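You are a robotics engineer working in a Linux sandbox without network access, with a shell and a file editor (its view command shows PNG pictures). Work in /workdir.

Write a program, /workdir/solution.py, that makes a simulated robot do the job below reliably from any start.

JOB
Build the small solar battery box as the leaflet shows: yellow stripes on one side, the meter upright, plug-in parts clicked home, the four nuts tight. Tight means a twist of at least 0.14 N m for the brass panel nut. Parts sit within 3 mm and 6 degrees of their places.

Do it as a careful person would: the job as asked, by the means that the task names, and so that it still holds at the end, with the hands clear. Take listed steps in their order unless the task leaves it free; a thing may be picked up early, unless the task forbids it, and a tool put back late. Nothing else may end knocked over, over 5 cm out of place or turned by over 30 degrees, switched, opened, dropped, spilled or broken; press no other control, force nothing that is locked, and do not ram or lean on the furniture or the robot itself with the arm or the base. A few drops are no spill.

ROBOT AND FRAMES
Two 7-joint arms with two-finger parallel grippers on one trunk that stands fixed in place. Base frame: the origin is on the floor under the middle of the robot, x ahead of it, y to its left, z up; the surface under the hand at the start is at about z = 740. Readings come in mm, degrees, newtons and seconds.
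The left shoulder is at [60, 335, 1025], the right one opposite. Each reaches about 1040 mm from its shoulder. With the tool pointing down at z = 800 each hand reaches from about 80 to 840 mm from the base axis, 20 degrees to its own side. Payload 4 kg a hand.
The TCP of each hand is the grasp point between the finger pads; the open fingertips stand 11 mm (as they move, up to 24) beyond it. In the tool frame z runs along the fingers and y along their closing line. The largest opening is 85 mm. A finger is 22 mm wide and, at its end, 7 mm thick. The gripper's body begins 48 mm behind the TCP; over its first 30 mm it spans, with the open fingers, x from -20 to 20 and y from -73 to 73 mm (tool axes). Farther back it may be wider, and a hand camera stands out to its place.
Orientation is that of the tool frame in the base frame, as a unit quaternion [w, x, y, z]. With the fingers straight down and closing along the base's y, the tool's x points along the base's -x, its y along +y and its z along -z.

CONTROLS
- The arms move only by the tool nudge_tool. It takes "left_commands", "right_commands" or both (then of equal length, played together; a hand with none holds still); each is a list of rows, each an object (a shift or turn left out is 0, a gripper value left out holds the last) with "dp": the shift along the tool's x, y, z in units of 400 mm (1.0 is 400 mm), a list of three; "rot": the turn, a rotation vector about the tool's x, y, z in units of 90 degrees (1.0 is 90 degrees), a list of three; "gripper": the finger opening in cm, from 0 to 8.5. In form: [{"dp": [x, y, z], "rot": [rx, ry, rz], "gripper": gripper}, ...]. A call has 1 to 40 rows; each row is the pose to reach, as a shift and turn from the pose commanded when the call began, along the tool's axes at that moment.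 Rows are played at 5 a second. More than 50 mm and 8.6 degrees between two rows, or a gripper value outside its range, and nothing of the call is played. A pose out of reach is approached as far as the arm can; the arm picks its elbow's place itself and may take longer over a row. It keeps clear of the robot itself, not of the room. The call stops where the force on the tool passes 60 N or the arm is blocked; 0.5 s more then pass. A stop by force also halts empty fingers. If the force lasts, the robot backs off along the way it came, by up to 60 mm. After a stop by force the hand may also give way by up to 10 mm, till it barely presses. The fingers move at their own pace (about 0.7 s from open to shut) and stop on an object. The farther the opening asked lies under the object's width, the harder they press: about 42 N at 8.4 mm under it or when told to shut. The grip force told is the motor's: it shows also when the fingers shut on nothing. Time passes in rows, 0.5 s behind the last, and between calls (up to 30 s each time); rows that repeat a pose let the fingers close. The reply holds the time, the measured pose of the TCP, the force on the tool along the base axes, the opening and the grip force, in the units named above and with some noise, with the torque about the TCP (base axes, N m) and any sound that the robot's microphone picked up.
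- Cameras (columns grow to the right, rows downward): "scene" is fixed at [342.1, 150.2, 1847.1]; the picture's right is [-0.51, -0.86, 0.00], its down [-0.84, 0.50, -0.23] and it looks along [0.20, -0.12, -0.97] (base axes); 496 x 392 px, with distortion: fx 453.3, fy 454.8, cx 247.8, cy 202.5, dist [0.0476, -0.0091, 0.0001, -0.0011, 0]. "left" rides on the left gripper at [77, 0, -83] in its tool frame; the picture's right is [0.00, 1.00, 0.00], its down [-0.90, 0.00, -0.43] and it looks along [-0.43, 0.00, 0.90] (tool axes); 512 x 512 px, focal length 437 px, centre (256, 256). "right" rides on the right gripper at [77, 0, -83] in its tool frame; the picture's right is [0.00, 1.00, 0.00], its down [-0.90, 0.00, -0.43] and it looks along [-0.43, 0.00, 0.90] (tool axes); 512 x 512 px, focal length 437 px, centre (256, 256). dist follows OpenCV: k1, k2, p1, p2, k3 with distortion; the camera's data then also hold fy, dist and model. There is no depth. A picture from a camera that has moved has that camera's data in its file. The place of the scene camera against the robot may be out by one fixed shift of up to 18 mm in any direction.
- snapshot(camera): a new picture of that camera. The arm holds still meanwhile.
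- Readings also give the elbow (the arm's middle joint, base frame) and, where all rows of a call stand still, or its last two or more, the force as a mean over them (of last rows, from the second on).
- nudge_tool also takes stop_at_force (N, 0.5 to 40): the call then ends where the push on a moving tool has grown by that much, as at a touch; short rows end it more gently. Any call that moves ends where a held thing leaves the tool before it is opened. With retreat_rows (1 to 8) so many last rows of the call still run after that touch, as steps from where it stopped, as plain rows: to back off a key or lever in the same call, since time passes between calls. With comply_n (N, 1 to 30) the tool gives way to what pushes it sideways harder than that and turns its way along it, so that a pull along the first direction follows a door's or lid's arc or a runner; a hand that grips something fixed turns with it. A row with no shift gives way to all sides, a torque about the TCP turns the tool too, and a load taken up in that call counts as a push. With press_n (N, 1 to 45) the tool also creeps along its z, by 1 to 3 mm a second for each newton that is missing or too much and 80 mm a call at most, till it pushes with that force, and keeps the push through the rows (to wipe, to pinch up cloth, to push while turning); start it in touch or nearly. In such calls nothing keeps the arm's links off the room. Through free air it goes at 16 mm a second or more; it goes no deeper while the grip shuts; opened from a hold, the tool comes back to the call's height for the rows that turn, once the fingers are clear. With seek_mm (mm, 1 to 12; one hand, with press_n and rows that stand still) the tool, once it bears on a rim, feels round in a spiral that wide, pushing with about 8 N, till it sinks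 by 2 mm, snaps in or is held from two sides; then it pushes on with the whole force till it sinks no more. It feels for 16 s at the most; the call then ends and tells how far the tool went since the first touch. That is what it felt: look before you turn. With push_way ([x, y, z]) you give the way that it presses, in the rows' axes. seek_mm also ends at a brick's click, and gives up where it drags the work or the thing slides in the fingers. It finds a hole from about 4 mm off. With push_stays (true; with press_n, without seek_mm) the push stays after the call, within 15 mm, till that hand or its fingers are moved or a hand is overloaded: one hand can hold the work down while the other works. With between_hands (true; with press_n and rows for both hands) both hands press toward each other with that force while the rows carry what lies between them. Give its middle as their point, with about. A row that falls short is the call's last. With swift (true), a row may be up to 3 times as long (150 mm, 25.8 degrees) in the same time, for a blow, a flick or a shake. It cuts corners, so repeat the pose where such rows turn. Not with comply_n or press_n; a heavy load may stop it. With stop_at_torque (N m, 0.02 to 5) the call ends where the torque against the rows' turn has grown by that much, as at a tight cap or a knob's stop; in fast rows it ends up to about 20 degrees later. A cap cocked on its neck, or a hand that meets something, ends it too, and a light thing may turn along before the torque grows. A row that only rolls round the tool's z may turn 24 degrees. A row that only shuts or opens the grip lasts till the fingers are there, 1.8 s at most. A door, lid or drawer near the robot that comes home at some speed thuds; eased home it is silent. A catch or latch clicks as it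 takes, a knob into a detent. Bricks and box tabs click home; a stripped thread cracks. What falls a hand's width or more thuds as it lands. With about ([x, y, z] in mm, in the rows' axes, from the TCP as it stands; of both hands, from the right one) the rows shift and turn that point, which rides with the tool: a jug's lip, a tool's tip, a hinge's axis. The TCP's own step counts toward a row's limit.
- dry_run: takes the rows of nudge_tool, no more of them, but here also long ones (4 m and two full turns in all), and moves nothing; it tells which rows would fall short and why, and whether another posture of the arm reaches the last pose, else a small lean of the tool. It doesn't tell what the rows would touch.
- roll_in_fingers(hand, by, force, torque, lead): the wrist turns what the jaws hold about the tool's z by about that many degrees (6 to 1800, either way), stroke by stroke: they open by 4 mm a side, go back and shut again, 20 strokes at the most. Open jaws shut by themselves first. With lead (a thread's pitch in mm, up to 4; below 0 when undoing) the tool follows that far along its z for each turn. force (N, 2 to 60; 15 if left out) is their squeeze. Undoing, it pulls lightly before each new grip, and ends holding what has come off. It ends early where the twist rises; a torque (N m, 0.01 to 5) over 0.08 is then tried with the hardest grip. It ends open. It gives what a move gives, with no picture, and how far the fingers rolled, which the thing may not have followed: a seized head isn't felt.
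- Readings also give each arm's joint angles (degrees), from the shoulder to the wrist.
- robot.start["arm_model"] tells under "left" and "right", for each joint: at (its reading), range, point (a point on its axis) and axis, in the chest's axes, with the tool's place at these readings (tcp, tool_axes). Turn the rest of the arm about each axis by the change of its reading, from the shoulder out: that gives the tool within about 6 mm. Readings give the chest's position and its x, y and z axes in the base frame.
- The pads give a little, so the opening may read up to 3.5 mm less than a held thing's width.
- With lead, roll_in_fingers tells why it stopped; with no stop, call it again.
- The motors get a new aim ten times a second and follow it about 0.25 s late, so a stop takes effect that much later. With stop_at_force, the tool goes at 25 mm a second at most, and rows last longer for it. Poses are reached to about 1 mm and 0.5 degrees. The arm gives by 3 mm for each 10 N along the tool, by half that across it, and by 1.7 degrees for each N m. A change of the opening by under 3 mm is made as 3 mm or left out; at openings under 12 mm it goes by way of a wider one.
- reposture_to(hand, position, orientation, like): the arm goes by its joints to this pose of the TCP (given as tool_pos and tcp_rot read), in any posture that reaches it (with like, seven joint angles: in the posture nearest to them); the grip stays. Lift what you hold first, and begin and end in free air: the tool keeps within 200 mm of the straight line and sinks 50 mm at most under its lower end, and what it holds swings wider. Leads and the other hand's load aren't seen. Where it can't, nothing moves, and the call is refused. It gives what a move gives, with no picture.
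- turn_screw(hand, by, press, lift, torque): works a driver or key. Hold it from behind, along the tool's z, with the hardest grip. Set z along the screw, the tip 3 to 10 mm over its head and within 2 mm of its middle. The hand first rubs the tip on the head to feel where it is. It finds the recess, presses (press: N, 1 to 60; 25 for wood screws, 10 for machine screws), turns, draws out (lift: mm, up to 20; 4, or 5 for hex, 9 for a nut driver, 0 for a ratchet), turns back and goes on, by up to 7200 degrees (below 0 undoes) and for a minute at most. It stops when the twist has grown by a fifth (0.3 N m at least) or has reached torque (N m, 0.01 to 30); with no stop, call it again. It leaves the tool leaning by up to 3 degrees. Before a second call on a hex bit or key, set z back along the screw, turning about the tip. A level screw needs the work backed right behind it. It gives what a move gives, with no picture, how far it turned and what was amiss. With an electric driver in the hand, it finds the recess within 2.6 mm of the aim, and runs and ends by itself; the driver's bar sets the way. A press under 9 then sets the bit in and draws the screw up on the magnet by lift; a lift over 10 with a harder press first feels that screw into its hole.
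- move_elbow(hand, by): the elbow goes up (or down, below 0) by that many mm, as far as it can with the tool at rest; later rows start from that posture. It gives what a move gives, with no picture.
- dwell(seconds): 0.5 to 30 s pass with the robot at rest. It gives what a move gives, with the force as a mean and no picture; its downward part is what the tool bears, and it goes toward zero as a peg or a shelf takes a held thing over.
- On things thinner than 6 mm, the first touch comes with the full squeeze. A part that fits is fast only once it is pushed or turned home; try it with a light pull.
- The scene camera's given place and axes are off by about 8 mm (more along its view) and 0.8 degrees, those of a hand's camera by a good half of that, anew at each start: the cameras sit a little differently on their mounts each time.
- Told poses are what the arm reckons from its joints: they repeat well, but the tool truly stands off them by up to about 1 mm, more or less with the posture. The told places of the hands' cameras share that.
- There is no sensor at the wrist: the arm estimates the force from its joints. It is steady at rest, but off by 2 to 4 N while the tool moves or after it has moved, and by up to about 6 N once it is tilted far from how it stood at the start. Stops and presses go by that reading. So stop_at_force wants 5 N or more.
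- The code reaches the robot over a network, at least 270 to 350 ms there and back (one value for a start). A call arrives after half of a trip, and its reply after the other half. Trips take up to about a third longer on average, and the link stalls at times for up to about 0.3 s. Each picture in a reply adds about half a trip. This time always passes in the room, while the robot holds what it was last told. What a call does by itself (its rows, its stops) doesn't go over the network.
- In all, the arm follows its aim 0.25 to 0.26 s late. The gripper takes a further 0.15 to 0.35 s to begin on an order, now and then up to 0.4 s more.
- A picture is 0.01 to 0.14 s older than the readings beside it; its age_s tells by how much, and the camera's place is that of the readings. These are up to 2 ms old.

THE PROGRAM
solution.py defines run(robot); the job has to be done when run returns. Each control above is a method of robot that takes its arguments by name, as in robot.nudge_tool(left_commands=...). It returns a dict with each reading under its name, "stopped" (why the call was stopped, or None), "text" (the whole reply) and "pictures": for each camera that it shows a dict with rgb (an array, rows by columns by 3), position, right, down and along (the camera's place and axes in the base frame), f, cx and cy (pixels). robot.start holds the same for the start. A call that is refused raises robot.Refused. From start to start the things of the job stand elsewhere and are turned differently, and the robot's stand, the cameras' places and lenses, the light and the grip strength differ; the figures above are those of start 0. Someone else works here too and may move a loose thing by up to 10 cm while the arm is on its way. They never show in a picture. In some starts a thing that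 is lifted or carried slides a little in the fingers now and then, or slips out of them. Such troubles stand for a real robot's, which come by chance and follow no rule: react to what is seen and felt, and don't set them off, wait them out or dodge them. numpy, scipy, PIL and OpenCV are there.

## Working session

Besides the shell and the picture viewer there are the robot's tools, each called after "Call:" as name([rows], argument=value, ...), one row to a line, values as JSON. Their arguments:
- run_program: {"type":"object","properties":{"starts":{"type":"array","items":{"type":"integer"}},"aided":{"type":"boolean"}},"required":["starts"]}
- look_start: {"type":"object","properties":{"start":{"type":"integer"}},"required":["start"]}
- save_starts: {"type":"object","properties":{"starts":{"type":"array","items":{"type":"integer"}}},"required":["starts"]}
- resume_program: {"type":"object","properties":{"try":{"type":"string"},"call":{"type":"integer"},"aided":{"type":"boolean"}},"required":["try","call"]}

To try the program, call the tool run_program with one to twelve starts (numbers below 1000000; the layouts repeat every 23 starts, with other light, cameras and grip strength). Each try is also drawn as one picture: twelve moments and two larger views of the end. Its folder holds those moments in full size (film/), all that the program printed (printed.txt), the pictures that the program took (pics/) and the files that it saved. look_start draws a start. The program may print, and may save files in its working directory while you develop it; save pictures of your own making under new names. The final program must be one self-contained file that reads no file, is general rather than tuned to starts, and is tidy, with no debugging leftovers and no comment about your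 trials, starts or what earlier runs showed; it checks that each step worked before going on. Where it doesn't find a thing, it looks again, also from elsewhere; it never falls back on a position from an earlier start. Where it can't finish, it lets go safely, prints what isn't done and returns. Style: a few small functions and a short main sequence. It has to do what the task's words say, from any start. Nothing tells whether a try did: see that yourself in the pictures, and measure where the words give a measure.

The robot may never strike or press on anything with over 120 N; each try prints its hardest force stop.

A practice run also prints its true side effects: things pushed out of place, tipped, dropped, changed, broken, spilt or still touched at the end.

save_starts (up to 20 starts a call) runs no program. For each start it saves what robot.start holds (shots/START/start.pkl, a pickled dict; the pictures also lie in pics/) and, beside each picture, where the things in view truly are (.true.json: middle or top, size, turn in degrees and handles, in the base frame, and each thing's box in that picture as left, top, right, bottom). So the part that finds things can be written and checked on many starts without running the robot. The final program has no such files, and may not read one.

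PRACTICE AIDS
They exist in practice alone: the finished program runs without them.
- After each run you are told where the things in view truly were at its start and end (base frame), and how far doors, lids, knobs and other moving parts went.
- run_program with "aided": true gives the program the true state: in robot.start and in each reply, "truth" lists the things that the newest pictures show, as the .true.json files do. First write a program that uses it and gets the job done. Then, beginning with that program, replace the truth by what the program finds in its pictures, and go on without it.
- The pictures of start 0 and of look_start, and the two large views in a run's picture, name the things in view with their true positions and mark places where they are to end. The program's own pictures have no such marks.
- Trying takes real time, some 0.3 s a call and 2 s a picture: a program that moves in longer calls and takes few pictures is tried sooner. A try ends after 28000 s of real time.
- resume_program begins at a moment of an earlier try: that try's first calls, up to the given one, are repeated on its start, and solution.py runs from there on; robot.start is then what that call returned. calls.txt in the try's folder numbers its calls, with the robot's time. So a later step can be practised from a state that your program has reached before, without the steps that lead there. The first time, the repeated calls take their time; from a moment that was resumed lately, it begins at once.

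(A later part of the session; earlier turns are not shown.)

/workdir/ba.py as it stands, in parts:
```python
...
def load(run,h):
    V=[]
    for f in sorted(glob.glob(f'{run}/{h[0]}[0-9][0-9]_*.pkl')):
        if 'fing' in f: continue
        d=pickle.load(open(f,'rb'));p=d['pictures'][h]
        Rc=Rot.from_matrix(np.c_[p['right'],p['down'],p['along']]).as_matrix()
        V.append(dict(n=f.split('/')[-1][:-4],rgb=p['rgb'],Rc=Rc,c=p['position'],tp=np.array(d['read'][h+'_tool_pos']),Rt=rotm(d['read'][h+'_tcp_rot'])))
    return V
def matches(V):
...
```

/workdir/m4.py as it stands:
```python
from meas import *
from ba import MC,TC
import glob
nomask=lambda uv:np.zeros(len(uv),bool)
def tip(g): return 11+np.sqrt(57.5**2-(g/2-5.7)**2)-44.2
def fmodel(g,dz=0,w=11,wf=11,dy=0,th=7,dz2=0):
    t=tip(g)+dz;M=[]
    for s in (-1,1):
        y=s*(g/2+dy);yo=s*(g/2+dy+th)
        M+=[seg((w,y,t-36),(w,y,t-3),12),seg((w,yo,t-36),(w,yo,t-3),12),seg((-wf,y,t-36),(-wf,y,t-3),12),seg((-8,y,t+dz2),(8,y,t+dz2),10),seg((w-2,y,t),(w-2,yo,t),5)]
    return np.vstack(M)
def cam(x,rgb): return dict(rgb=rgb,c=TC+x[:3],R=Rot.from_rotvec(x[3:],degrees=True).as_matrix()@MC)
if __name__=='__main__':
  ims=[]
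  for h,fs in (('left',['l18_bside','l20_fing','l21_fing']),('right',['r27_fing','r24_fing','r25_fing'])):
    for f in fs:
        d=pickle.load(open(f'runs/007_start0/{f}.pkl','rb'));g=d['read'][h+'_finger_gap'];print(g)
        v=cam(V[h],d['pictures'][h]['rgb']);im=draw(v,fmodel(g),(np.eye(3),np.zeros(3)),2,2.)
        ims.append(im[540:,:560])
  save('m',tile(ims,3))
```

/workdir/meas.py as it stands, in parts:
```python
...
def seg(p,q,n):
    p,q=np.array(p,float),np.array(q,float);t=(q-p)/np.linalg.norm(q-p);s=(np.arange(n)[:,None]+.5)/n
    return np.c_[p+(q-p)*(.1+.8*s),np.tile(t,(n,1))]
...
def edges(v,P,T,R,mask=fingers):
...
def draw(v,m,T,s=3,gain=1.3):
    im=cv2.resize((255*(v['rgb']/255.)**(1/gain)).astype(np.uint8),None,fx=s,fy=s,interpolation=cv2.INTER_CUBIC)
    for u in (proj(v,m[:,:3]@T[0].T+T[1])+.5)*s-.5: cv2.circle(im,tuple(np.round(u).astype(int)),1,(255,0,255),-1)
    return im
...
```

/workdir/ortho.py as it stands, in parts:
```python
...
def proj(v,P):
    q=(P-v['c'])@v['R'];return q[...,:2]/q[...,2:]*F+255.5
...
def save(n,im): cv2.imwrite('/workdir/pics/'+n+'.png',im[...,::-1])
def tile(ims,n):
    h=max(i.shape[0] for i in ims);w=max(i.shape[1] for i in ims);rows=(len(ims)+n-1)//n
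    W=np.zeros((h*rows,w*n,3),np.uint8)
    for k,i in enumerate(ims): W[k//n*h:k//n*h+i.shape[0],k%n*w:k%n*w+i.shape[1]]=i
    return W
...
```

Call:
run_program(starts=[1,2,5,11,16,22], aided=true)

```text
start 1: the program ran to its end; ended at 76 s after 50 calls; force stops 0; side effects: none; picture: runs/009_start1/film.png
truly, at the start (base frame, mm): green project housing middle [663.0, 15.0, 785.0], turned -78.0 degrees; small lead battery middle [463.0, 331.0, 769.0], turned -90.0 degrees; green top panel middle [610.0, 262.0, 757.0], turned -83.0 degrees; red terminal link middle [496.0, 137.0, 747.0], turned -28.0 degrees; plug-in charge controller middle [691.0, -172.0, 768.0], turned -85.0 degrees; cut-off relay middle [771.0, -346.0, 766.0], turned -85.0 degrees; purple blade fuse middle [645.0, -277.0, 764.0], turned -85.0 degrees; orange blade fuse middle [634.0, -157.0, 764.0], turned -85.0 degrees; brass panel nut middle [580.0, -162.0, 765.0], turned -85.0 degrees; brass panel nut middle [586.0, -222.0, 765.0], turned -85.0 degrees; brass panel nut middle [591.0, -282.0, 765.0], turned -85.0 degrees; brass panel nut middle [597.0, -341.0, 765.0], turned -85.0 degrees; round volt meter middle [753.0, -151.0, 757.0], turned -85.0 degrees; teal usb insert middle [759.0, -221.0, 757.0], turned -85.0 degrees; red rocker insert middle [765.0, -288.0, 759.0], turned -85.0 degrees; yellow jack insert middle [708.0, -305.0, 758.0], turned -85.0 degrees
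truly, at the end (base frame, mm): green project housing middle [663.0, 15.0, 785.0], turned -78.0 degrees; small lead battery middle [463.0, 331.0, 769.0], turned -90.0 degrees; green top panel middle [610.0, 262.0, 757.0], turned -83.0 degrees; red terminal link middle [496.0, 137.0, 747.0], turned -28.0 degrees; black terminal link middle [533.0, 414.0, 747.0], turned -67.0 degrees; plug-in charge controller middle [691.0, -172.0, 768.0], turned -85.0 degrees; cut-off relay middle [771.0, -346.0, 766.0], turned -85.0 degrees; purple blade fuse middle [645.0, -277.0, 764.0], turned -85.0 degrees; orange blade fuse middle [634.0, -157.0, 764.0], turned -85.0 degrees; brass panel nut middle [580.0, -162.0, 765.0], turned -85.0 degrees; brass panel nut middle [586.0, -222.0, 765.0], turned -85.0 degrees; brass panel nut middle [591.0, -282.0, 765.0], turned -85.0 degrees; brass panel nut middle [597.0, -341.0, 765.0], turned -85.0 degrees; round volt meter middle [753.0, -151.0, 757.0], turned -85.0 degrees; yellow jack insert middle [708.0, -305.0, 758.0], turned -85.0 degrees; black jack insert middle [713.0, -359.0, 758.0], turned -85.0 degrees

start 2: the program ran to its end; ended at 77 s after 50 calls; force stops 0; side effects: none; picture: runs/009_start2/film.png
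truly, at the start (base frame, mm): green project housing middle [663.0, 86.0, 785.0], turned -78.0 degrees; small lead battery middle [473.0, 389.0, 769.0], turned -78.0 degrees; green top panel middle [621.0, 345.0, 757.0], turned -78.0 degrees; red terminal link middle [528.0, 203.0, 747.0], turned 148.0 degrees; black terminal link middle [482.0, 250.0, 747.0], turned -2.0 degrees; plug-in charge controller middle [692.0, -91.0, 768.0], turned -67.0 degrees; cut-off relay middle [819.0, -233.0, 766.0], turned -67.0 degrees; purple blade fuse middle [678.0, -205.0, 764.0], turned -67.0 degrees; orange blade fuse middle [632.0, -94.0, 764.0], turned -67.0 degrees; brass panel nut middle [582.0, -115.0, 765.0], turned -67.0 degrees; brass panel nut middle [605.0, -170.0, 765.0], turned -67.0 degrees; brass panel nut middle [628.0, -226.0, 765.0], turned -67.0 degrees; brass panel nut middle [651.0, -281.0, 765.0], turned -67.0 degrees; round volt meter middle [744.0, -53.0, 757.0], turned -67.0 degrees; teal usb insert middle [771.0, -118.0, 757.0], turned -67.0 degrees; red rocker insert middle [797.0, -180.0, 759.0], turned -67.0 degrees
truly, at the end (base frame, mm): green project housing middle [663.0, 86.0, 785.0], turned -78.0 degrees; small lead battery middle [473.0, 389.0, 769.0], turned -78.0 degrees; green top panel middle [621.0, 345.0, 757.0], turned -78.0 degrees; red terminal link middle [528.0, 203.0, 747.0], turned 148.0 degrees; black terminal link middle [482.0, 250.0, 747.0], turned -2.0 degrees; plug-in charge controller middle [692.0, -91.0, 768.0], turned -67.0 degrees; cut-off relay middle [819.0, -233.0, 766.0], turned -67.0 degrees; purple blade fuse middle [678.0, -205.0, 764.0], turned -67.0 degrees; orange blade fuse middle [632.0, -94.0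, 764.0], turned -67.0 degrees; brass panel nut middle [582.0, -115.0, 765.0], turned -67.0 degrees; brass panel nut middle [605.0, -170.0, 765.0], turned -67.0 degrees; brass panel nut middle [628.0, -226.0, 765.0], turned -67.0 degrees; brass panel nut middle [651.0, -281.0, 765.0], turned -67.0 degrees; round volt meter middle [744.0, -53.0, 757.0], turned -67.0 degrees; teal usb insert middle [771.0, -118.0, 757.0], turned -67.0 degrees; red rocker insert middle [797.0, -180.0, 759.0], turned -67.0 degrees

start 5: the program ran to its end; ended at 79 s after 50 calls; force stops 0; side effects: none; picture: runs/009_start5/film.png
truly, at the start (base frame, mm): green project housing middle [628.0, 192.0, 785.0], turned -78.0 degrees; small lead battery middle [424.0, 544.0, 769.0], turned -143.0 degrees; green top panel middle [578.0, 441.0, 757.0], turned -79.0 degrees; red terminal link middle [433.0, 331.0, 747.0], turned -130.0 degrees; black terminal link middle [477.0, 73.0, 747.0], turned -107.0 degrees; plug-in charge controller middle [676.0, 30.0, 768.0], turned -79.0 degrees; cut-off relay middle [773.0, -134.0, 766.0], turned -79.0 degrees; purple blade fuse middle [641.0, -79.0, 764.0], turned -79.0 degrees; orange blade fuse middle [617.0, 38.0, 764.0], turned -79.0 degrees; brass panel nut middle [564.0, 28.0, 765.0], turned -79.0 degrees; brass panel nut middle [576.0, -31.0, 765.0], turned -79.0 degrees; brass panel nut middle [588.0, -90.0, 765.0], turned -79.0 degrees; brass panel nut middle [600.0, -149.0, 765.0], turned -79.0 degrees; round volt meter middle [735.0, 57.0, 757.0], turned -79.0 degrees; teal usb insert middle [748.0, -12.0, 757.0], turned -79.0 degrees; red rocker insert middle [762.0, -77.0, 759.0], turned -79.0 degrees
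truly, at the end (base frame, mm): green project housing middle [628.0, 192.0, 785.0], turned -78.0 degrees; green top panel middle [578.0, 441.0, 757.0], turned -79.0 degrees; red terminal link middle [433.0, 331.0, 747.0], turned -130.0 degrees; black terminal link middle [477.0, 73.0, 747.0], turned -107.0 degrees; plug-in charge controller middle [676.0, 30.0, 768.0], turned -79.0 degrees; purple blade fuse middle [641.0, -79.0, 764.0], turned -79.0 degrees; orange blade fuse middle [617.0, 38.0, 764.0], turned -79.0 degrees; brass panel nut middle [564.0, 28.0, 765.0], turned -79.0 degrees; brass panel nut middle [576.0, -31.0, 765.0], turned -79.0 degrees; brass panel nut middle [588.0, -90.0, 765.0], turned -79.0 degrees; brass panel nut middle [600.0, -149.0, 765.0], turned -79.0 degrees; round volt meter middle [735.0, 57.0, 757.0], turned -79.0 degrees; teal usb insert middle [748.0, -12.0, 757.0], turned -79.0 degrees; yellow jack insert middle [706.0, -101.0, 758.0], turned -79.0 degrees; black jack insert middle [717.0, -154.0, 758.0], turned -79.0 degrees; white jack insert middle [696.0, -48.0, 758.0], turned -79.0 degrees

start 11: the program ran to its end; ended at 81 s after 50 calls; force stops 0; side effects: none; picture: runs/009_start11/film.png
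truly, at the start (base frame, mm): green project housing middle [698.0, 121.0, 785.0], turned -78.0 degrees; small lead battery middle [495.0, 471.0, 769.0], turned 48.0 degrees; green top panel middle [665.0, 387.0, 757.0], turned -78.0 degrees; red terminal link middle [492.0, 324.0, 747.0], turned -117.0 degrees; black terminal link middle [541.0, 254.0, 747.0], turned -164.0 degrees; plug-in charge controller middle [726.0, -60.0, 768.0], turned -78.0 degrees; cut-off relay middle [826.0, -223.0, 766.0], turned -78.0 degrees; purple blade fuse middle [693.0, -170.0, 764.0], turned -78.0 degrees; orange blade fuse middle [667.0, -52.0, 764.0], turned -78.0 degrees; brass panel nut middle [615.0, -64.0, 765.0], turned -78.0 degrees; brass panel nut middle [627.0, -122.0, 765.0], turned -78.0 degrees; brass panel nut middle [640.0, -181.0, 765.0], turned -78.0 degrees; brass panel nut middle [652.0, -240.0, 765.0], turned -78.0 degrees; round volt meter middle [785.0, -32.0, 757.0], turned -78.0 degrees; teal usb insert middle [800.0, -101.0, 757.0], turned -78.0 degrees; red rocker insert middle [814.0, -166.0, 759.0], turned -78.0 degrees
truly, at the end (base frame, mm): green project housing middle [698.0, 121.0, 785.0], turned -78.0 degrees; small lead battery middle [495.0, 471.0, 769.0], turned 48.0 degrees; green top panel middle [665.0, 387.0, 757.0], turned -78.0 degrees; red terminal link middle [492.0, 324.0, 747.0], turned -117.0 degrees; black terminal link middle [541.0, 254.0, 747.0], turned -164.0 degrees; plug-in charge controller middle [726.0, -60.0, 768.0], turned -78.0 degrees; purple blade fuse middle [693.0, -170.0, 764.0], turned -78.0 degrees; orange blade fuse middle [667.0, -52.0, 764.0], turned -78.0 degrees; brass panel nut middle [615.0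, -64.0, 765.0], turned -78.0 degrees; brass panel nut middle [627.0, -122.0, 765.0], turned -78.0 degrees; brass panel nut middle [640.0, -181.0, 765.0], turned -78.0 degrees; brass panel nut middle [652.0, -240.0, 765.0], turned -78.0 degrees; round volt meter middle [785.0, -32.0, 757.0], turned -78.0 degrees; teal usb insert middle [800.0, -101.0, 757.0], turned -78.0 degrees; red rocker insert middle [814.0, -166.0, 759.0], turned -78.0 degrees; yellow jack insert middle [758.0, -190.0, 758.0], turned -78.0 degrees

start 16: the program ran to its end; ended at 78 s after 50 calls; force stops 0; side effects: none; picture: runs/009_start16/film.png
truly, at the start (base frame, mm): green project housing middle [663.0, 157.0, 785.0], turned -78.0 degrees; small lead battery middle [477.0, 447.0, 769.0], turned -81.0 degrees; green top panel middle [616.0, 429.0, 757.0], turned -99.0 degrees; red terminal link middle [474.0, 284.0, 747.0], turned 135.0 degrees; black terminal link middle [515.0, 254.0, 747.0], turned -96.0 degrees; plug-in charge controller middle [714.0, -24.0, 768.0], turned -85.0 degrees; cut-off relay middle [793.0, -198.0, 766.0], turned -85.0 degrees; purple blade fuse middle [667.0, -129.0, 764.0], turned -85.0 degrees; orange blade fuse middle [657.0, -9.0, 764.0], turned -85.0 degrees; brass panel nut middle [603.0, -14.0, 765.0], turned -85.0 degrees; brass panel nut middle [608.0, -74.0, 765.0], turned -85.0 degrees; brass panel nut middle [613.0, -134.0, 765.0], turned -85.0 degrees; brass panel nut middle [619.0, -193.0, 765.0], turned -85.0 degrees; round volt meter middle [776.0, -4.0, 757.0], turned -85.0 degrees; teal usb insert middle [782.0, -74.0, 757.0], turned -85.0 degrees; red rocker insert middle [788.0, -141.0, 759.0],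 turned -85.0 degrees
truly, at the end (base frame, mm): green project housing middle [663.0, 157.0, 785.0], turned -78.0 degrees; small lead battery middle [477.0, 447.0, 769.0], turned -81.0 degrees; green top panel middle [616.0, 429.0, 757.0], turned -99.0 degrees; red terminal link middle [474.0, 284.0, 747.0], turned 135.0 degrees; black terminal link middle [515.0, 254.0, 747.0], turned -96.0 degrees; plug-in charge controller middle [714.0, -24.0, 768.0], turned -85.0 degrees; cut-off relay middle [793.0, -198.0, 766.0], turned -85.0 degrees; purple blade fuse middle [667.0, -129.0, 764.0], turned -85.0 degrees; orange blade fuse middle [657.0, -9.0, 764.0], turned -85.0 degrees; brass panel nut middle [603.0, -14.0, 765.0], turned -85.0 degrees; brass panel nut middle [608.0, -74.0, 765.0], turned -85.0 degrees; brass panel nut middle [613.0, -134.0, 765.0], turned -85.0 degrees; brass panel nut middle [619.0, -193.0, 765.0], turned -85.0 degrees; round volt meter middle [776.0, -4.0, 757.0], turned -85.0 degrees; yellow jack insert middle [730.0, -158.0, 758.0], turned -85.0 degrees; black jack insert middle [735.0, -211.0, 758.0], turned -85.0 degrees

start 22: the program ran to its end; ended at 75 s after 50 calls; force stops 0; side effects: none; picture: runs/009_start22/film.png
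truly, at the start (base frame, mm): green project housing middle [698.0, 51.0, 785.0], turned -78.0 degrees; small lead battery middle [516.0, 298.0, 769.0], turned -86.0 degrees; green top panel middle [666.0, 318.0, 757.0], turned -94.0 degrees; red terminal link middle [513.0, 133.0, 747.0], turned -167.0 degrees; black terminal link middle [585.0, 153.0, 747.0], turned -44.0 degrees; plug-in charge controller middle [740.0, -128.0, 768.0], turned -81.0 degrees; cut-off relay middle [829.0, -296.0, 766.0], turned -81.0 degrees; purple blade fuse middle [700.0, -235.0, 764.0], turned -81.0 degrees; orange blade fuse middle [681.0, -117.0, 764.0], turned -81.0 degrees; brass panel nut middle [628.0, -125.0, 765.0], turned -81.0 degrees; brass panel nut middle [637.0, -184.0, 765.0], turned -81.0 degrees; brass panel nut middle [646.0, -243.0, 765.0], turned -81.0 degrees; brass panel nut middle [655.0, -303.0, 765.0], turned -81.0 degrees; round volt meter middle [799.0, -103.0, 757.0], turned -81.0 degrees; teal usb insert middle [810.0, -172.0, 757.0], turned -81.0 degrees; red rocker insert middle [821.0, -239.0, 759.0], turned -81.0 degrees
truly, at the end (base frame, mm): green project housing middle [698.0, 51.0, 785.0], turned -78.0 degrees; small lead battery middle [516.0, 298.0, 769.0], turned -86.0 degrees; green top panel middle [666.0, 318.0, 757.0], turned -94.0 degrees; red terminal link middle [513.0, 133.0, 747.0], turned -167.0 degrees; black terminal link middle [585.0, 153.0, 747.0], turned -44.0 degrees; plug-in charge controller middle [740.0, -128.0, 768.0], turned -81.0 degrees; cut-off relay middle [829.0, -296.0, 766.0], turned -81.0 degrees; purple blade fuse middle [700.0, -235.0, 764.0], turned -81.0 degrees; orange blade fuse middle [681.0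, -117.0, 764.0], turned -81.0 degrees; brass panel nut middle [628.0, -125.0, 765.0], turned -81.0 degrees; brass panel nut middle [637.0, -184.0, 765.0], turned -81.0 degrees; brass panel nut middle [646.0, -243.0, 765.0], turned -81.0 degrees; brass panel nut middle [655.0, -303.0, 765.0], turned -81.0 degrees; round volt meter middle [799.0, -103.0, 757.0], turned -81.0 degrees; yellow jack insert middle [764.0, -259.0, 758.0], turned -81.0 degrees; black jack insert middle [772.0, -313.0, 758.0], turned -81.0 degrees
```

```bash
cd /workdir; cat > ba3.py <<'E'
from ba import *
import ba
out={}
for run in sorted(glob.glob('runs/009_*')):
  for h in ('left','right'):
    V=load(run,h)
    for v in V: v['c']=v['tp']+v['Rc']@MC.T@TC
    M=matches(V);r,P=res(np.zeros(9),V,M,'cam',True);M=M[(abs(r)<25)&(P[:,2]>-300)&(P[:,2]<950)]
    ba.W=100;x=np.zeros(9)
    for sc in (3,1,.4): x=least_squares(res,x,args=(V,M,'cam'),loss='cauchy',f_scale=sc).x
    r,P=res(x,V,M,'cam',True)
    x2=least_squares(res,np.r_[x[:6],0,0,0,np.zeros(3*len(V))],args=(V,M,'cam'),loss='cauchy',f_scale=.4).x
    print(run,h,len(M),(P[:,2]<500).sum(),x[:6],'%.2f'%np.median(abs(r)),x2[:6]);out[run,h]=x2[:6]
pickle.dump(out,open('he.pkl','wb'))
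E
python3 ba3.py
cat > m5.py <<'E'
from meas import *
from m4 import tip,cam,nomask
import glob
HE=pickle.load(open('he.pkl','rb'));HE['runs/007_start0','left']=V['left'];HE['runs/007_start0','right']=V['right']
NAMES='dz w yo yi wf dy dzt top'.split()
def fmodel(g,dz,w,yo,yi,wf,dy,dzt,top):
    t=tip(g)+dz;M=[]
    for s in (-1,1):
        a,b,c=s*(g/2+yi),s*(g/2+yo),s*(g/2+dy)
        M+=[seg((w,a,t-37),(w,a,t-3),12),seg((w,b,t-37),(w,b,t-3),12),seg((-wf,c,t-37),(-wf,c,t-5),12),seg((w,a,t+dzt),(w,b,t+dzt),6),seg((w,a,t-top),(w,b,t-top),6)]
        if g>40: M+=[seg((-7,c,t),(7,c,t),10)]
    return np.vstack(M)
D={}
for (run,h),x in HE.items():
    vs=[]
    for f in sorted(glob.glob(f'{run}/{h[0]}*_fing.pkl')+glob.glob(f'{run}/{h[0]}*_open.pkl')):
        d=pickle.load(open(f,'rb'));g=d['read'][h+'_finger_gap']
        if g>10: vs.append((g,d['pictures'][h]['rgb']))
    D[run,h]=vs
keys=list(D);m=np.array([0,11,6.7,1.5,10,0,-1,37.5]);X=np.array([HE[k] for k in keys])
for R in (6,4,3,2,1.5,1.5):
    E={}
    for k,x in zip(keys,X):
        E[k]=[]
        for g,im in D[k]:
            M=fmodel(g,*m);E[k].append(edges(cam(x,im),M[:,:3],M[:,3:],R,nomask))
    def res(p,prior=1):
        r=[]
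        for k,x in zip(keys,p[8:].reshape(-1,6)):
            v=cam(x,None)
            for (g,im),(q,n,w) in zip(D[k],E[k]): r.append(((proj(v,fmodel(g,*p[:8])[:,:3])-q)*n).sum(1)*w)
        d=(p[8:].reshape(-1,6)-np.array([HE[k] for k in keys]))*[.3,.3,.3,1.5,1.5,1.5]
        return np.concatenate(r+[d.ravel()])
    o=least_squares(res,np.r_[m,X.ravel()],loss='cauchy',f_scale=R/4,max_nfev=8);m=o.x[:8];X=o.x[8:].reshape(-1,6)
    print(dict(zip(NAMES,m.round(2))),np.median(abs(o.fun[o.fun!=0])))
d=X-np.array([HE[k] for k in keys]);print(d,d.mean(0),d.std(0))
pickle.dump(dict(zip(keys,X)),open('hef.pkl','wb'))
ims=[]
for k,x in list(zip(keys,X))[:12:2]:
    g,im=D[k][len(ims)%3];ims.append(draw(cam(x,im),fmodel(g,*m),(np.eye(3),np.zeros(3)),2,1.5)[520:,:560])
save('m',tile(ims,3))
E
python3 m5.py
```

```text
runs/009_start1 left 2265 1647 [ 2.534 -3.805 -8.53   0.059 -0.286 -0.408] 0.14 [ 2.616 -3.66  -9.393  0.058 -0.317 -0.291]
runs/009_start1 right 1399 1246 [-0.045  0.497 10.364 -0.492  0.032 -0.065] 0.16 [-0.005  0.415  8.653 -0.483  0.004 -0.149]
runs/009_start11 left 1211 795 [-2.782  3.654  0.483  0.015  0.103  0.227] 0.12 [-3.159  3.848  5.888  0.042  0.163  0.227]
runs/009_start11 right 1684 1523 [ 1.101 -2.366 11.557 -0.005  0.086 -0.424] 0.08 [ 0.782 -2.397  9.409 -0.008  0.112 -0.396]
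runs/009_start16 left 1604 983 [ 4.277 -6.687  3.234  0.371 -0.367  0.164] 0.15 [ 4.313 -6.834  4.513  0.345 -0.377  0.203]
runs/009_start16 right 722 531 [-0.778  0.421  0.972 -0.436  0.228  0.158] 0.11 [-0.856  0.324 -2.003 -0.447  0.228  0.115]
runs/009_start2 left 2107 1372 [-0.63  -0.765  6.951  0.316 -0.291 -0.107] 0.14 [-0.292 -0.603  6.964  0.324 -0.323 -0.06 ]
runs/009_start2 right 1657 1299 [  2.782   5.229 -15.213   0.041   0.05   -0.365] 0.18 [  2.713   5.488 -10.366   0.041   0.094  -0.228]
runs/009_start22 left 1926 1230 [-0.498 -2.741 -6.41  -0.12  -0.239 -0.083] 0.14 [-0.44  -2.563 -6.515 -0.127 -0.239  0.019]
runs/009_start22 right 720 582 [-1.157 -4.091 -0.228 -0.262  0.015  0.148] 0.13 [-1.504 -4.435  1.499 -0.251  0.001  0.047]
runs/009_start5 left 1801 1130 [ 5.133 -2.555 -4.444  0.033 -0.089  0.494] 0.18 [ 4.688 -2.623 -5.241  0.013 -0.037  0.513]
runs/009_start5 right 1024 861 [-2.812  1.423  0.507  0.024  0.501  0.264] 0.12 [-3.432  1.098  3.358  0.022  0.533  0.096]
{'dz': np.float64(0.41), 'w': np.float64(11.11), 'yo': np.float64(6.78), 'yi': np.float64(1.64), 'wf': np.float64(10.76), 'dy': np.float64(0.14), 'dzt': np.float64(-2.7), 'top': np.float64(37.49)} 0.2580871074260175
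{'dz': np.float64(0.48), 'w': np.float64(11.09), 'yo': np.float64(6.75), 'yi': np.float64(1.62), 'wf': np.float64(10.87), 'dy': np.float64(0.15), 'dzt': np.float64(-3.28), 'top': np.float64(37.53)} 0.18095566166892088
{'dz': np.float64(0.39), 'w': np.float64(11.17), 'yo': np.float64(6.75), 'yi': np.float64(1.62), 'wf': np.float64(10.77), 'dy': np.float64(0.15), 'dzt': np.float64(-3.32), 'top': np.float64(37.49)} 0.16070794308845876
{'dz': np.float64(0.42), 'w': np.float64(11.19), 'yo': np.float64(6.75), 'yi': np.float64(1.62), 'wf': np.float64(10.74), 'dy': np.float64(0.15), 'dzt': np.float64(-3.31), 'top': np.float64(37.49)} 0.15345210672056742
{'dz': np.float64(0.4), 'w': np.float64(11.2), 'yo': np.float64(6.75), 'yi': np.float64(1.62), 'wf': np.float64(10.73), 'dy': np.float64(0.15), 'dzt': np.float64(-3.31), 'top': np.float64(37.49)} 0.14917903286614723
{'dz': np.float64(0.41), 'w': np.float64(11.2), 'yo': np.float64(6.75), 'yi': np.float64(1.62), 'wf': np.float64(10.73), 'dy': np.float64(0.15), 'dzt': np.float64(-3.31), 'top': np.float64(37.49)} 0.1488133476532328
[[-0.008  0.335  1.067  0.033  0.162  0.128]
 [-0.08   0.385 -1.382  0.002  0.104  0.131]
 [ 0.008 -0.144  0.908 -0.004  0.186 -0.054]
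 [-0.349 -0.039 -1.581  0.013  0.316 -0.065]
 [ 0.051  0.148 -4.814 -0.002  0.049  0.028]
 [-0.066 -0.119  1.701  0.016  0.24  -0.042]
 [-0.456 -0.03   0.619  0.035  0.306 -0.081]
 [ 0.182  0.487  0.002  0.001  0.229  0.215]
 [-0.095 -0.172 -0.585  0.052  0.077 -0.118]
 [ 0.302 -0.082 -0.521 -0.027  0.118 -0.057]
 [-0.327 -0.4    2.778 -0.049  0.273 -0.154]
 [ 0.113  0.366 -2.173 -0.001  0.278  0.126]
 [ 0.548 -0.198  0.864  0.078 -0.043 -0.316]
 [ 0.187 -0.128 -0.397 -0.037  0.095 -0.058]] [ 0.001  0.029 -0.251  0.008  0.171 -0.023] [0.258 0.258 1.811 0.033 0.104 0.133]
```

```bash
cd /workdir
mkdir -p src; cat > src/a_geometry.py <<'E'
"""Builds the small solar battery box in the order of its leaflet.

Lengths are in mm, angles in degrees. A pose is a 4 x 4 matrix. The frame of a thing has x to
the right and y to the back as the leaflet shows it, and its origin in the face that it rests on.
"""
from dataclasses import dataclass, field

import cv2
import numpy as np
from numpy.linalg import inv, norm
from scipy.optimize import least_squares
from scipy.spatial.transform import Rotation

TABLE = 740.0


class Failed(Exception):
    """A step could not be done."""


# ---------------------------------------------------------------- poses

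def pose(x=0.0, y=0.0, z=0.0, yaw=0.0):
    return motion([x, y, z, 0, 0, yaw])


def motion(twist):
    """The pose made of a shift and a rotation vector."""
    out = np.eye(4)
    out[:3, :3] = Rotation.from_rotvec(twist[3:], degrees=True).as_matrix()
    out[:3, 3] = twist[:3]
    return out


def twist_of(frame):
    return np.r_[frame[:3, 3], Rotation.from_matrix(frame[:3, :3]).as_rotvec(degrees=True)]


def apply(frame, points):
    return np.asarray(points, float) @ frame[:3, :3].T + frame[:3, 3]


def yaw_of(frame):
    """The turn about the vertical, taken from the y axis, so that a lean about y leaves it alone."""
    return np.degrees(np.arctan2(-frame[0, 1], frame[1, 1]))


def tilt_of(frame):
    return np.degrees(np.arccos(np.clip(frame[2, 2], -1, 1)))


def raised(frame, height):
    return pose(z=height) @ frame


def wrapped(angle, middle=0.0):
    return (angle - middle + 180) % 360 - 180 + middle


E
cat > src/b_models.py <<'E'
# ---------------------------------------------------------------- what the things look like
# An outline has one row for each sample of an edge: its point, its direction, and the side
# from which it can be seen.

UP = (0, 0, 1)


def line(start, end, facing=UP, step=3.0):
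    start, end = np.array(start, float), np.array(end, float)
    length = norm(end - start)
    way, margin = (end - start) / length, min(1.5, length / 4)
    along = np.linspace(margin, length - margin, max(2, int(length / step)))
    return np.array([[*(start + s * way), *way, *facing] for s in along])


def rect(x, y, z, width, depth, outward=0, step=3.0):
    """A level rectangle, seen from above (outward 0), only on its near side (1) or far side (-1)."""
    corners = [(x + a * width / 2, y + b * depth / 2, z) for a, b in ((-1, -1), (1, -1), (1, 1), (-1, 1))]
    normals = np.array([(0, -1, 0), (1, 0, 0), (0, 1, 0), (-1, 0, 0)])
    return np.vstack([line(corners[k], corners[(k + 1) % 4], outward * normals[k] if outward else UP, step)
                      for k in range(4)])


def ring(x, y, z, diameter, outward=0, step=2.0):
    angle = np.linspace(0, 2 * np.pi, max(12, int(np.pi * diameter / step)), endpoint=False)
    radial = np.c_[np.cos(angle), np.sin(angle), 0 * angle]
    facing = outward * radial if outward else np.tile(UP, (len(angle), 1))
    return np.c_[[x, y, z] + radial * diameter / 2, np.cross(UP, radial), facing]


def block(width, depth, height, bevel=0.3, step=2.0):
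    """The silhouette of a box."""
    return np.vstack([rect(0, 0, height - bevel, width - 2 * bevel, depth - 2 * bevel, -1, step),
                      rect(0, 0, bevel, width - 2 * bevel, depth - 2 * bevel, 1, step)])


def drum(diameter, height, bevel=0.3):
    """The silhouette of a cylinder."""
    return np.vstack([ring(0, 0, height - bevel, diameter - 2 * bevel, -1),
                      ring(0, 0, bevel, diameter - 2 * bevel, 1)])


def moved(frame, outline):
    turn = frame[:3, :3].T
    return np.c_[apply(frame, outline[:, :3]), outline[:, 3:6] @ turn, outline[:, 6:] @ turn]


def solid(x, y, bottom, width, depth, height):
    """A box that hides what lies behind it: its pose and half its size."""
    return pose(x, y, bottom + height / 2), np.array([width, depth, height]) / 2


@dataclass(eq=False)
class Thing:
    name: str
    size: tuple                                   # width, depth, height above the face it rests on
    outline: np.ndarray
    colours: list = field(default_factory=list)   # (colour, x, y, z) of telling spots
    solids: list = field(default_factory=list)
    peg: float = 0.0                              # how far it goes into its seat
    stock: tuple = None                           # where it stands on the tray
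    seat: tuple = None                            # where it belongs, in the housing's frame
    turns: tuple = (0,)                           # turns that fit its seat as well; () if all do
    closings: tuple = (0,)                        # finger directions with room at the seat: 0 is along x
    at: np.ndarray = None                         # pose when last seen
    fitted: bool = False


RIM, BOARD, LID, TRAY_TOP = 76.0, 30.0, 80.0, 18.0
STUDS = [(97, 57), (-97, -57), (-97, 57), (97, -57)]
LABELS = [(-42, 18, 30), (3, 18, 30), (46, 19, 20), (66, -10, 26), (94, -10, 18),
          (-40, -19, 38), (16, -20, 34), (54, -21, 34)]
HOLES = [(-42, 44, 28.6), (46, 44, 28.6), (66, 4, 10.6), (93, 4, 10.6),
         (-40, -40, 16.6), (16, -40, 16.6), (54, -40, 16.6)] + [(x, y, 6) for x, y in STUDS]


def housing_model():
    board = [(31, -6, 5.2, 19.2), (31, -43, 5.2, 19.2), (40, -6, 2, 15), (40, -43, 2, 15),
             (60, 36, 30.6, 6.6), (83, -14, 14.6, 10.6)]
    outline = [rect(0, 0, RIM - 0.4, 219.2, 139.2, -1, step=7), rect(0, 0, RIM - 0.4, 219.2, 139.2, 1, step=14),
               line((22, -64, BOARD), (22, 64, BOARD), step=6)]
    outline += [rect(x, y, BOARD, width, depth, step=2) for x, y, width, depth in board]
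    outline += [rect(x, -35, 55.8, 13.4, 13.4) for x in (-76, -4)]
    solids = [solid(0, y, 0, 219, 2, RIM - 2) for y in (-68, 68)] + [solid(x, 0, 0, 2, 139, RIM - 2) for x in (-108, 108)]
    solids += [solid(x, y, 0, 17, 17, RIM - 2) for x, y in STUDS]
    colours = [('green', x, y, BOARD) for x in (50, 70) for y in (-30, 10, 55)] + [('red', -76, -39, 56)]
    return Thing('housing', (220, 140, RIM), np.vstack(outline), colours, solids)


def panel_model():
    outline = [rect(0, -63, 4.1, 160.2, 7.2, step=5), rect(0, 0, 3.8, 219.6, 139.6, -1, step=10),
               rect(3, 44, 4, 13.6, 19.6)]
    outline += [rect(x, y, 4.1, width + 0.2, 7.2) for x, y, width in LABELS]
    outline += [ring(x, y, 4, diameter, step=4) for x, y, diameter in HOLES]
    colours = [('yellow', x, -63, 4) for x in (-60, 0, 60)] + [('green', x, 30, 4) for x in (-80, 80)]
    return Thing('panel', (220, 140, 4), np.vstack(outline), colours, [solid(0, 0, 4, 83, 14, 30)],
                 peg=10, seat=(0, 0, RIM), closings=(90,))


def battery_model():
    outline = [block(97, 43, 52, 0.5, step=4), rect(-36, -12, 52.2, 18, 17, step=2), rect(36, -12, 52.2, 18, 17, step=2)]
    colours = [('red', x, -8, 52) for x in (-41, -36, -31)] + [('grey', x, 8, 52) for x in (-30, 0, 30)]
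    return Thing('battery', (97, 43, 52), np.vstack(outline), colours, peg=8, seat=(-40, 17, 4), closings=(90,))


def link_model(name, colour, x):
    outline = [block(14, 54, 15), rect(0, 0, 15, 6.5, 2, step=1.5)]
    if colour == 'red':
        outline.append(rect(0, 0, 15, 2, 6.5, step=1.5))
    colours = [(colour, 0, y, 15) for y in (-22, -10, 10, 22)]
    return Thing(name, (14, 54, 15), np.vstack(outline), colours, peg=6, seat=(x, -15, 56), turns=(0, 180))


def insert_model(name, colour, size, outline, peg, stock, seat, turns, closings=(0,)):
    spots = [(colour, side * size[0] / 3, 0, size[2]) for side in (-1, 1)]
    return Thing(name, size, np.vstack(outline), spots, [], peg, (*stock, TRAY_TOP), seat, turns, closings)


def kit():
    """All parts of the box, in the order of the leaflet."""
    dial = ring(0, 0, 11, 31.2)
    meter = [drum(37, 11, 0.6), dial[dial[:, 1] > -4], line((-14, -5, 11), (14, -5, 11), step=1.5)]
    usb = [drum(35, 11, 0.6)] + [rect(0, y, 11, 14.8, 6, step=1.5) for y in (-4.5, 4.5)]
    rocker = [block(17, 24, 11), rect(0, 0, 13.5, 11.6, 19, -1, step=2)]
    jack = [drum(22, 12, 0.5), ring(0, 0, 12, 10.2, step=1.2)]
    lamp = [drum(13, 12), ring(0, 0, 13.5, 8, -1)]
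    nut = [drum(19.6, 13.6), ring(0, 0, 13.6, 5.3)]
    fuse = [block(6, 19, 17.5, 0.2, step=1.5)]
    half, any_way = (0, 180), ()
    parts = [
        battery_model(), link_model('black link', 'grey', -4), link_model('red link', 'red', -76),
        insert_model('relay', 'grey', (24, 24, 25), [block(24, 24, 25)], 8, (110, 173), (83, -14, BOARD), (0,), (90,)),
        insert_model('controller', 'blue', (50, 24, 28), [block(50, 24, 28)], 8, (-70, 110), (60, 36, BOARD), (0,), (0, 90)),
        insert_model('orange fuse', 'orange', (6, 19, 17.5), fuse, 7, (-90, 54), (40, -43, BOARD), half),
        insert_model('purple fuse', 'purple', (6, 19, 17.5), fuse, 7, (30, 54), (40, -6, BOARD), half),
        panel_model()]
    parts += [insert_model(f'nut {k + 1}', 'yellow', (20, 20, 14), nut, 10, (x, 0), (*stud, LID), any_way, (0, 90))
              for k, (x, stud) in enumerate(zip((30, -30, -90, 90), STUDS))]
    parts += [
        insert_model('usb socket', 'teal', (35, 35, 11), usb, 12, (-15, 173), (46, 44, LID), (0,)),
        insert_model('rocker', 'red', (17, 24, 14), rocker, 12, (52, 173), (3, 44, LID), (0,)),
        insert_model('meter', 'grey', (37, 37, 11), meter, 12, (-85, 173), (-42, 44, LID), (0,)),
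        insert_model('white jack', 'grey', (22, 22, 12), jack, 12, (11, 114), (54, -40, LID), any_way, (0, 90)),
        insert_model('black jack', 'grey', (22, 22, 12), jack, 12, (118, 114), (16, -40, LID), any_way, (90,)),
        insert_model('yellow jack', 'yellow', (22, 22, 12), jack, 12, (64, 114), (-40, -40, LID), any_way, (0, 90)),
        insert_model('blue lamp', 'blue', (13, 13, 14), lamp, 12, (-30, 54), (93, 4, LID), any_way, (90,)),
        insert_model('green lamp', 'green', (13, 13, 14), lamp, 12, (90, 54), (66, 4, LID), any_way, (90,))]
    return {part.name: part for part in parts}


def tray_model(parts):
    """The tray with the parts that still stand on it."""
    stocked = [part for part in parts if part.stock]
    outline = [rect(10, 88, TRAY_TOP, 260, 224, step=8)] + [moved(pose(*part.stock), part.outline) for part in stocked]
    return Thing('tray', (260, 224, TRAY_TOP), np.vstack(outline), [('wood', x, y, TRAY_TOP) for x in (-60, 60) for y in (25, 145)])


E
cat > src/c_vision.py <<'E'
# ---------------------------------------------------------------- seeing

CAMERA = motion([77, 0, -83, 0, -25.5, 0]) @ pose(yaw=90)
HUES = {'red': (-18, 14), 'orange': (12, 34), 'wood': (20, 50), 'yellow': (32, 62), 'green': (65, 170),
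        'teal': (165, 200), 'blue': (200, 250), 'purple': (250, 310)}


def fingertip(gap):
    """How far the fingertips stand beyond the TCP at this opening."""
    return np.sqrt(57.5 ** 2 - (gap / 2 - 5.7) ** 2) - 32.8


def finger_solids(gap):
    tip = fingertip(gap)
    return [part for side in (-1, 1) for part in (
        solid(0, side * (gap / 2 + 3.5), tip - 38, 24, 9, 39),
        solid(0, side * (gap / 2 + 10), tip - 42, 18, 8, 37),
        solid(0, side * (gap / 2 + 16), tip - 75, 41, 42, 39))]


def pad_outline(gap):
    """The edges of both finger pads, in the tool's frame."""
    tip, edges, seen = fingertip(gap), [], (1, 0, 0)
    for side in (-1, 1):
        face, inner, outer = (side * (gap / 2 + offset) for offset in (0.15, 1.62, 6.75))
        edges += [line((11.2, y, tip - 35), (11.2, y, tip - 5), seen, 2.5) for y in (inner, outer)]
        edges += [line((11.2, inner, z), (11.2, outer, z), seen, 0.8) for z in (tip - 3.3, tip - 37.5)]
        edges.append(line((-10.73, face, tip - 35), (-10.73, face, tip - 6), seen, 2.5))
        if gap > 40:
            edges.append(line((-7, face, tip), (7, face, tip), seen, 1.4))
    return np.vstack(edges)


class View:
    """A picture, the pose of its camera, and the solids that may stand in its way."""

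    def __init__(self, picture, camera, solids=()):
        self.image = cv2.GaussianBlur(picture['rgb'].astype(np.float32), (0, 0), 0.7)
        self.focal, self.centre = picture['f'], np.array([picture['cx'], picture['cy']]) - 0.5
        self.camera, self.solids = camera, list(solids)

    def project(self, points):
        local = (points - self.camera[:3, 3]) @ self.camera[:3, :3]
        return local[..., :2] / np.maximum(local[..., 2:], 1.0) * self.focal + self.centre

    def sample(self, pixels):
        pixels = pixels.astype(np.float32)
        return cv2.remap(self.image, pixels[..., 0], pixels[..., 1], cv2.INTER_CUBIC, borderMode=cv2.BORDER_REPLICATE)

    def in_sight(self, points, solids=()):
        """Which points lie in the picture with no solid in front of them."""
        pixels = self.project(points)
        clear = (pixels > 5).all(1) & (pixels < np.array(self.image.shape[1::-1]) - 6).all(1)
        for frame, half in self.solids + list(solids):
            back = inv(frame)
            eye = apply(back, self.camera[:3, 3])
            way = apply(back, points) - eye + 1e-9
            near, far = (-np.sign(way) * half - eye) / way, (np.sign(way) * half - eye) / way
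            clear &= (near.max(1) > far.min(1)) | (near.max(1) > 0.995)
        return clear

    def shown(self, outline, solids=()):
        """The samples of an outline that can be seen from here."""
        facing = ((self.camera[:3, 3] - outline[:, :3]) * outline[:, 6:]).sum(1) > 0
        return facing & self.in_sight(outline[:, :3], solids)

    def edges(self, outline, reach):
        """For each sample: the nearest clear edge across it, its normal, and a weight."""
        pixels = self.project(outline[:, :3])
        along = self.project(outline[:, :3] + 0.1 * outline[:, 3:6]) - pixels
        along /= norm(along, axis=1, keepdims=True) + 1e-12
        across = along[:, ::-1] * [1, -1]
        steps = np.arange(-reach - 1, reach + 1.01, 0.5)
        profile = np.mean([self.sample((pixels + side * along)[:, None] + across[:, None] * steps[:, None])
                           for side in (-1.2, 0, 1.2)], 0)
        slope, steps = norm(profile[:, 2:] - profile[:, :-2], axis=2), steps[2:-2]
        before, here, after = slope[:, :-2], slope[:, 1:-1], slope[:, 2:]
        merit = here * (here > before) * (here >= after) * np.exp(-0.5 * (steps / reach) ** 2)
        best = np.arange(len(pixels)), merit.argmax(1)
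        bend = np.minimum(before[best] - 2 * here[best] + after[best], -1e-6)
        offset = steps[best[1]] + np.clip(0.25 * (before[best] - after[best]) / bend, -0.25, 0.25)
        weight = np.clip((merit[best] - 3) / 8, 0, 1)
        return pixels + across * offset[:, None], across, weight

    def has_colour(self, colour, pixels):
        hue, saturation, _ = np.moveaxis(cv2.cvtColor(np.clip(self.sample(pixels), 0, 255), cv2.COLOR_RGB2HSV), -1, 0)
        if colour == 'grey':
            return saturation < 0.35
        low, high = HUES[colour]
        return ((hue - low) % 360 < high - low) & (saturation > (0.15 if colour == 'green' else 0.3))


def carried(frame, solids):
    return [(frame @ place, half) for place, half in solids]


LEVEL = (5, 5, 1.5, 0, 0, 5)


def fit(view, thing, guess, slack=LEVEL, reaches=(6, 4, 2.5, 1.5)):
    """Fits the thing's outline to the picture's edges. Returns its pose and the share of edges found.

    slack tells how far each shift and turn, in the thing's own axes, may be off; 0 holds it fixed.
    """
    slack = np.array(slack, float)
    free, twist, share = slack > 0, np.zeros(6), 0.0

    def misses(values):
        twist[free] = values
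        gaps = ((view.project(apply(guess @ motion(twist), points)) - found) * across).sum(1) * weight
        return np.r_[gaps / (1 + (3 * gaps / reach) ** 2) ** 0.4, values / slack[free]]

    for reach in reaches:
        frame = guess @ motion(twist)
        outline = moved(frame, thing.outline)
        shown = view.shown(outline, carried(frame, thing.solids))
        if shown.sum() < 12:
            return guess, 0.0
        points = thing.outline[shown, :3]
        found, across, weight = view.edges(outline[shown], reach)
        twist[free] = least_squares(misses, twist[free]).x
        gaps = ((view.project(apply(guess @ motion(twist), points)) - found) * across).sum(1)
        share = np.mean((abs(gaps) < 1.2) & (weight > 0.1))
    return guess @ motion(twist), share


def colour_share(view, thing, frame):
    """The share of the thing's telling spots that have their colour, of those in sight."""
    spots = apply(frame, [spot[1:] for spot in thing.colours])
    seen = view.in_sight(spots, carried(frame, thing.solids))
    hits = [view.has_colour(spot[0], view.project(point)[None, None])[0, 0] for spot, point in zip(thing.colours, spots)]
    return np.mean(np.array(hits)[seen]) if seen.any() else 0.0


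def edge_map(view, xs, ys, z, cell):
    """The picture laid out on the level z: each edge as a complex number of twice its direction."""
    grid = np.stack(np.broadcast_arrays(xs[:, None], ys[None, :], z), -1)
    image = np.sqrt(np.clip(view.sample(view.project(grid)), 0, 255) + 8)
    image = cv2.GaussianBlur(image, (0, 0), 0.7)
    slope = cv2.Sobel(image, -1, 0, 1) + 1j * cv2.Sobel(image, -1, 1, 0)
    energy = (abs(slope) ** 2).sum(2)
    doubled = -(slope ** 2).sum(2) / (energy + 12) * view.in_sight(grid.reshape(-1, 3)).reshape(energy.shape)
    return doubled[::cell, ::cell].astype(np.complex64)


def search(view, thing, middle, radius, yaws=None, count=4):
    """The likeliest poses of a thing that stands upright within radius of the middle."""
    span = norm(thing.outline[:, :2], axis=1).max()
    cell = float(np.clip(span / 25, 0.8, 3.0))
    pad, size = int(span / cell) + 2, 2 * int(radius / cell) + 1
    axis = (np.arange(2 * (size + 2 * pad)) / 2 - pad - size // 2) * cell
    xs, ys = middle[0] + axis, middle[1] + axis
    outline = thing.outline[thing.outline[:, 2] > 2]
    outline = outline[::1 + len(outline) // 160]
    levels = np.round(outline[:, 2] / 3) * 3
    maps = {z: edge_map(view, xs, ys, middle[2] + z, 2) for z in set(levels)}
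    tints = {}
    for colour, _, _, z in thing.colours:
        grid = np.stack(np.broadcast_arrays(xs[::2, None], ys[None, ::2], middle[2] + z), -1)
        tints[colour, z] = view.has_colour(colour, view.project(grid)).astype(np.float32)

    def window(layer, point):
        i, j = np.round(point[:2] / cell).astype(int) + pad
        return layer[i:i + size, j:j + size]

    if yaws is None:
        yaws = np.arange(0, 360 / len(thing.turns), np.degrees(1.5 * cell / span)) if thing.turns else [0]
    ranked = []
    for yaw in yaws:
        turned = moved(pose(yaw=yaw), outline)
        score = sum(window(maps[z], row) * np.complex64((row[3] - 1j * row[4]) ** 2) for z, row in zip(levels, turned)).real
        tint = sum(window(tints[spot[0], spot[3]], apply(pose(yaw=yaw), spot[1:])) for spot in thing.colours)
        score = score * (0.25 + tint / len(thing.colours))
        for _ in range(count if len(yaws) < count else 1):
            i, j = np.unravel_index(score.argmax(), score.shape)
            ranked.append((score[i, j], pose(xs[2 * (i + pad)], ys[2 * (j + pad)], middle[2], yaw)))
            score[max(i - 4, 0):i + 5, max(j - 4, 0):j + 5] = 0
    best = []
    for _, frame in sorted(ranked, key=lambda entry: -entry[0]):
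        steps = [twist_of(inv(other) @ frame) for other in best]
        if len(best) < count and all(norm(step[:2]) > 3 * cell or abs(step[5]) > 20 for step in steps):
            best.append(frame)
    return best


def camera_mount(shots):
    """The camera's true pose on the tool, from (opening, picture) pairs that show the finger pads."""
    twist = np.zeros(6)
    views = [(pad_outline(gap), View(picture, CAMERA)) for gap, picture in shots]

    def mount(values):
        return pose(*values[:3]) @ CAMERA @ motion([0, 0, 0, *values[3:]])

    def misses(values):
        gaps = []
        for (outline, view), (found, across, weight) in zip(views, edges):
            view.camera = mount(values)
            gaps.append(((view.project(outline[:, :3]) - found) * across).sum(1) * weight)
        return np.concatenate(gaps)

    def support(shift):
        total = 0.0
        for outline, view in views:
            view.camera = mount([*shift, 0, 0, 0])
            total += view.edges(outline, 2)[2].sum()
        return total

    for step in (2.0, 0.7):
        offsets = np.arange(-6, 7) * step if step > 1 else np.arange(-3, 4) * step
        twist[:3] = max((twist[:3] + [x, y, z] for x in offsets for y in offsets for z in offsets), key=support)
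    for reach in (5, 4, 3, 2, 1.5):
        edges = []
        for outline, view in views:
            view.camera = mount(twist)
            edges.append(view.edges(outline, reach))
        twist = least_squares(misses, twist, loss='cauchy', f_scale=reach / 4).x
    gaps = misses(twist)
    return mount(twist), np.mean((abs(gaps) < 0.8) & (gaps != 0))


E
cat > dev.py <<'E'
import pickle,glob,time,json,sys
for f in sorted(glob.glob('/workdir/src/[a-c]_*.py')): exec(open(f).read())
np.set_printoptions(precision=2,suppress=True,linewidth=170)
def tool_of(read,h):
    w,x,y,z=read[h+'_tcp_rot'];T=np.eye(4);T[:3,:3]=Rotation.from_quat([x,y,z,w]).as_matrix();T[:3,3]=read[h+'_tool_pos'];return T
def overlay(view,items,s=2,gain=1.2,crop=None):
    im=cv2.resize((255*(np.clip(view.image,0,255)/255.)**(1/gain)).astype(np.uint8),None,fx=s,fy=s,interpolation=cv2.INTER_CUBIC)
    for th,fr in items:
        o=moved(fr,th.outline);o=o[view.shown(o,carried(fr,th.solids))]
        for u in (view.project(o[:,:3])+.5)*s-.5: cv2.circle(im,tuple(np.round(u).astype(int)),1 if s>1.5 else 0,(255,0,255),-1)
    if crop is not None:
        u=(view.project(np.array(crop[0],float))*s).astype(int);r=crop[1];im=cv2.copyMakeBorder(im,r,r,r,r,0);u=np.clip(u,0,512*s-1);im=im[u[1]:u[1]+2*r,u[0]:u[0]+2*r]
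    return im
from ortho import save,tile
E
cat > t1.py <<'E'
from dev import *
HE=pickle.load(open('he.pkl','rb'));HF=pickle.load(open('hef.pkl','rb'));out={};D=[]
for (run,h),x in HE.items():
    shots=[]
    for f in sorted(glob.glob(f'{run}/{h[0]}*_fing.pkl')+glob.glob(f'{run}/{h[0]}*_open.pkl')):
        d=pickle.load(open(f,'rb'));shots.append((d['read'][h+'_finger_gap'],d['pictures'][h]))
    t=time.time();M,sh=camera_mount(shots);out[run,h]=M
    y=np.r_[M[:3,3]-[77,0,-83.2],twist_of(M@inv(CAMERA))[3:]];D.append(y-x)
    print(run,h,y,y-HF[run,h],round(sh,2),round(time.time()-t,1))
print(np.mean(D,0),np.std(D,0))
pickle.dump(out,open('mounts.pkl','wb'))
E
python3 t1.py
```

```text
runs/009_start1 left [ 2.61 -3.33 -8.34  0.09 -0.16 -0.17] [ 0.01 -0.01 -0.01  0.   -0.01 -0.01] 1.0 4.0
runs/009_start1 right [-0.12  0.76  7.19 -0.5   0.15 -0.02] [-0.03 -0.04 -0.09 -0.02  0.04 -0.01] 0.9 4.0
runs/009_start11 left [-3.17  3.72  6.77  0.05  0.36  0.18] [-0.01  0.02 -0.03  0.01  0.01  0.  ] 0.91 3.1
runs/009_start11 right [ 0.41 -2.44  7.79  0.    0.45 -0.46] [-0.02 -0.   -0.04 -0.    0.02  0.  ] 0.93 4.1
runs/009_start16 left [ 4.33 -6.67 -0.36  0.35 -0.3   0.23] [-0.03  0.01 -0.06  0.01  0.03  0.  ] 0.95 2.9
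runs/009_start16 right [-0.91  0.24 -0.3  -0.41  0.46  0.08] [ 0.01  0.04  0.    0.02 -0.01  0.  ] 0.99 3.3
runs/009_start2 left [-0.74 -0.62  7.53  0.36 -0.   -0.13] [ 0.    0.01 -0.05 -0.    0.01  0.01] 0.92 3.0
runs/009_start2 right [  2.92   6.02 -10.42   0.05   0.32   0.  ] [ 0.03  0.05 -0.05  0.01  0.    0.02] 0.99 3.4
runs/009_start22 left [-0.61 -2.86 -2.93 -0.12 -0.11 -0.13] [-0.08 -0.12  4.17 -0.05  0.06 -0.03] 0.98 3.6
runs/009_start22 right [-1.25 -4.55  0.93 -0.29  0.15 -0.02] [-0.05 -0.03 -0.04 -0.01  0.03 -0.01] 0.95 3.0
runs/009_start5 left [ 4.41 -3.   -2.42 -0.02  0.2   0.36] [ 0.05  0.03  0.04  0.02 -0.04 -0.  ] 0.97 4.4
runs/009_start5 right [-3.26  1.47  1.23  0.04  0.77  0.21] [ 0.05  0.01  0.05  0.02 -0.04 -0.01] 0.99 2.7
[-0.07  0.06 -0.01  0.01  0.21  0.  ] [0.21 0.27 2.22 0.02 0.07 0.12]
```

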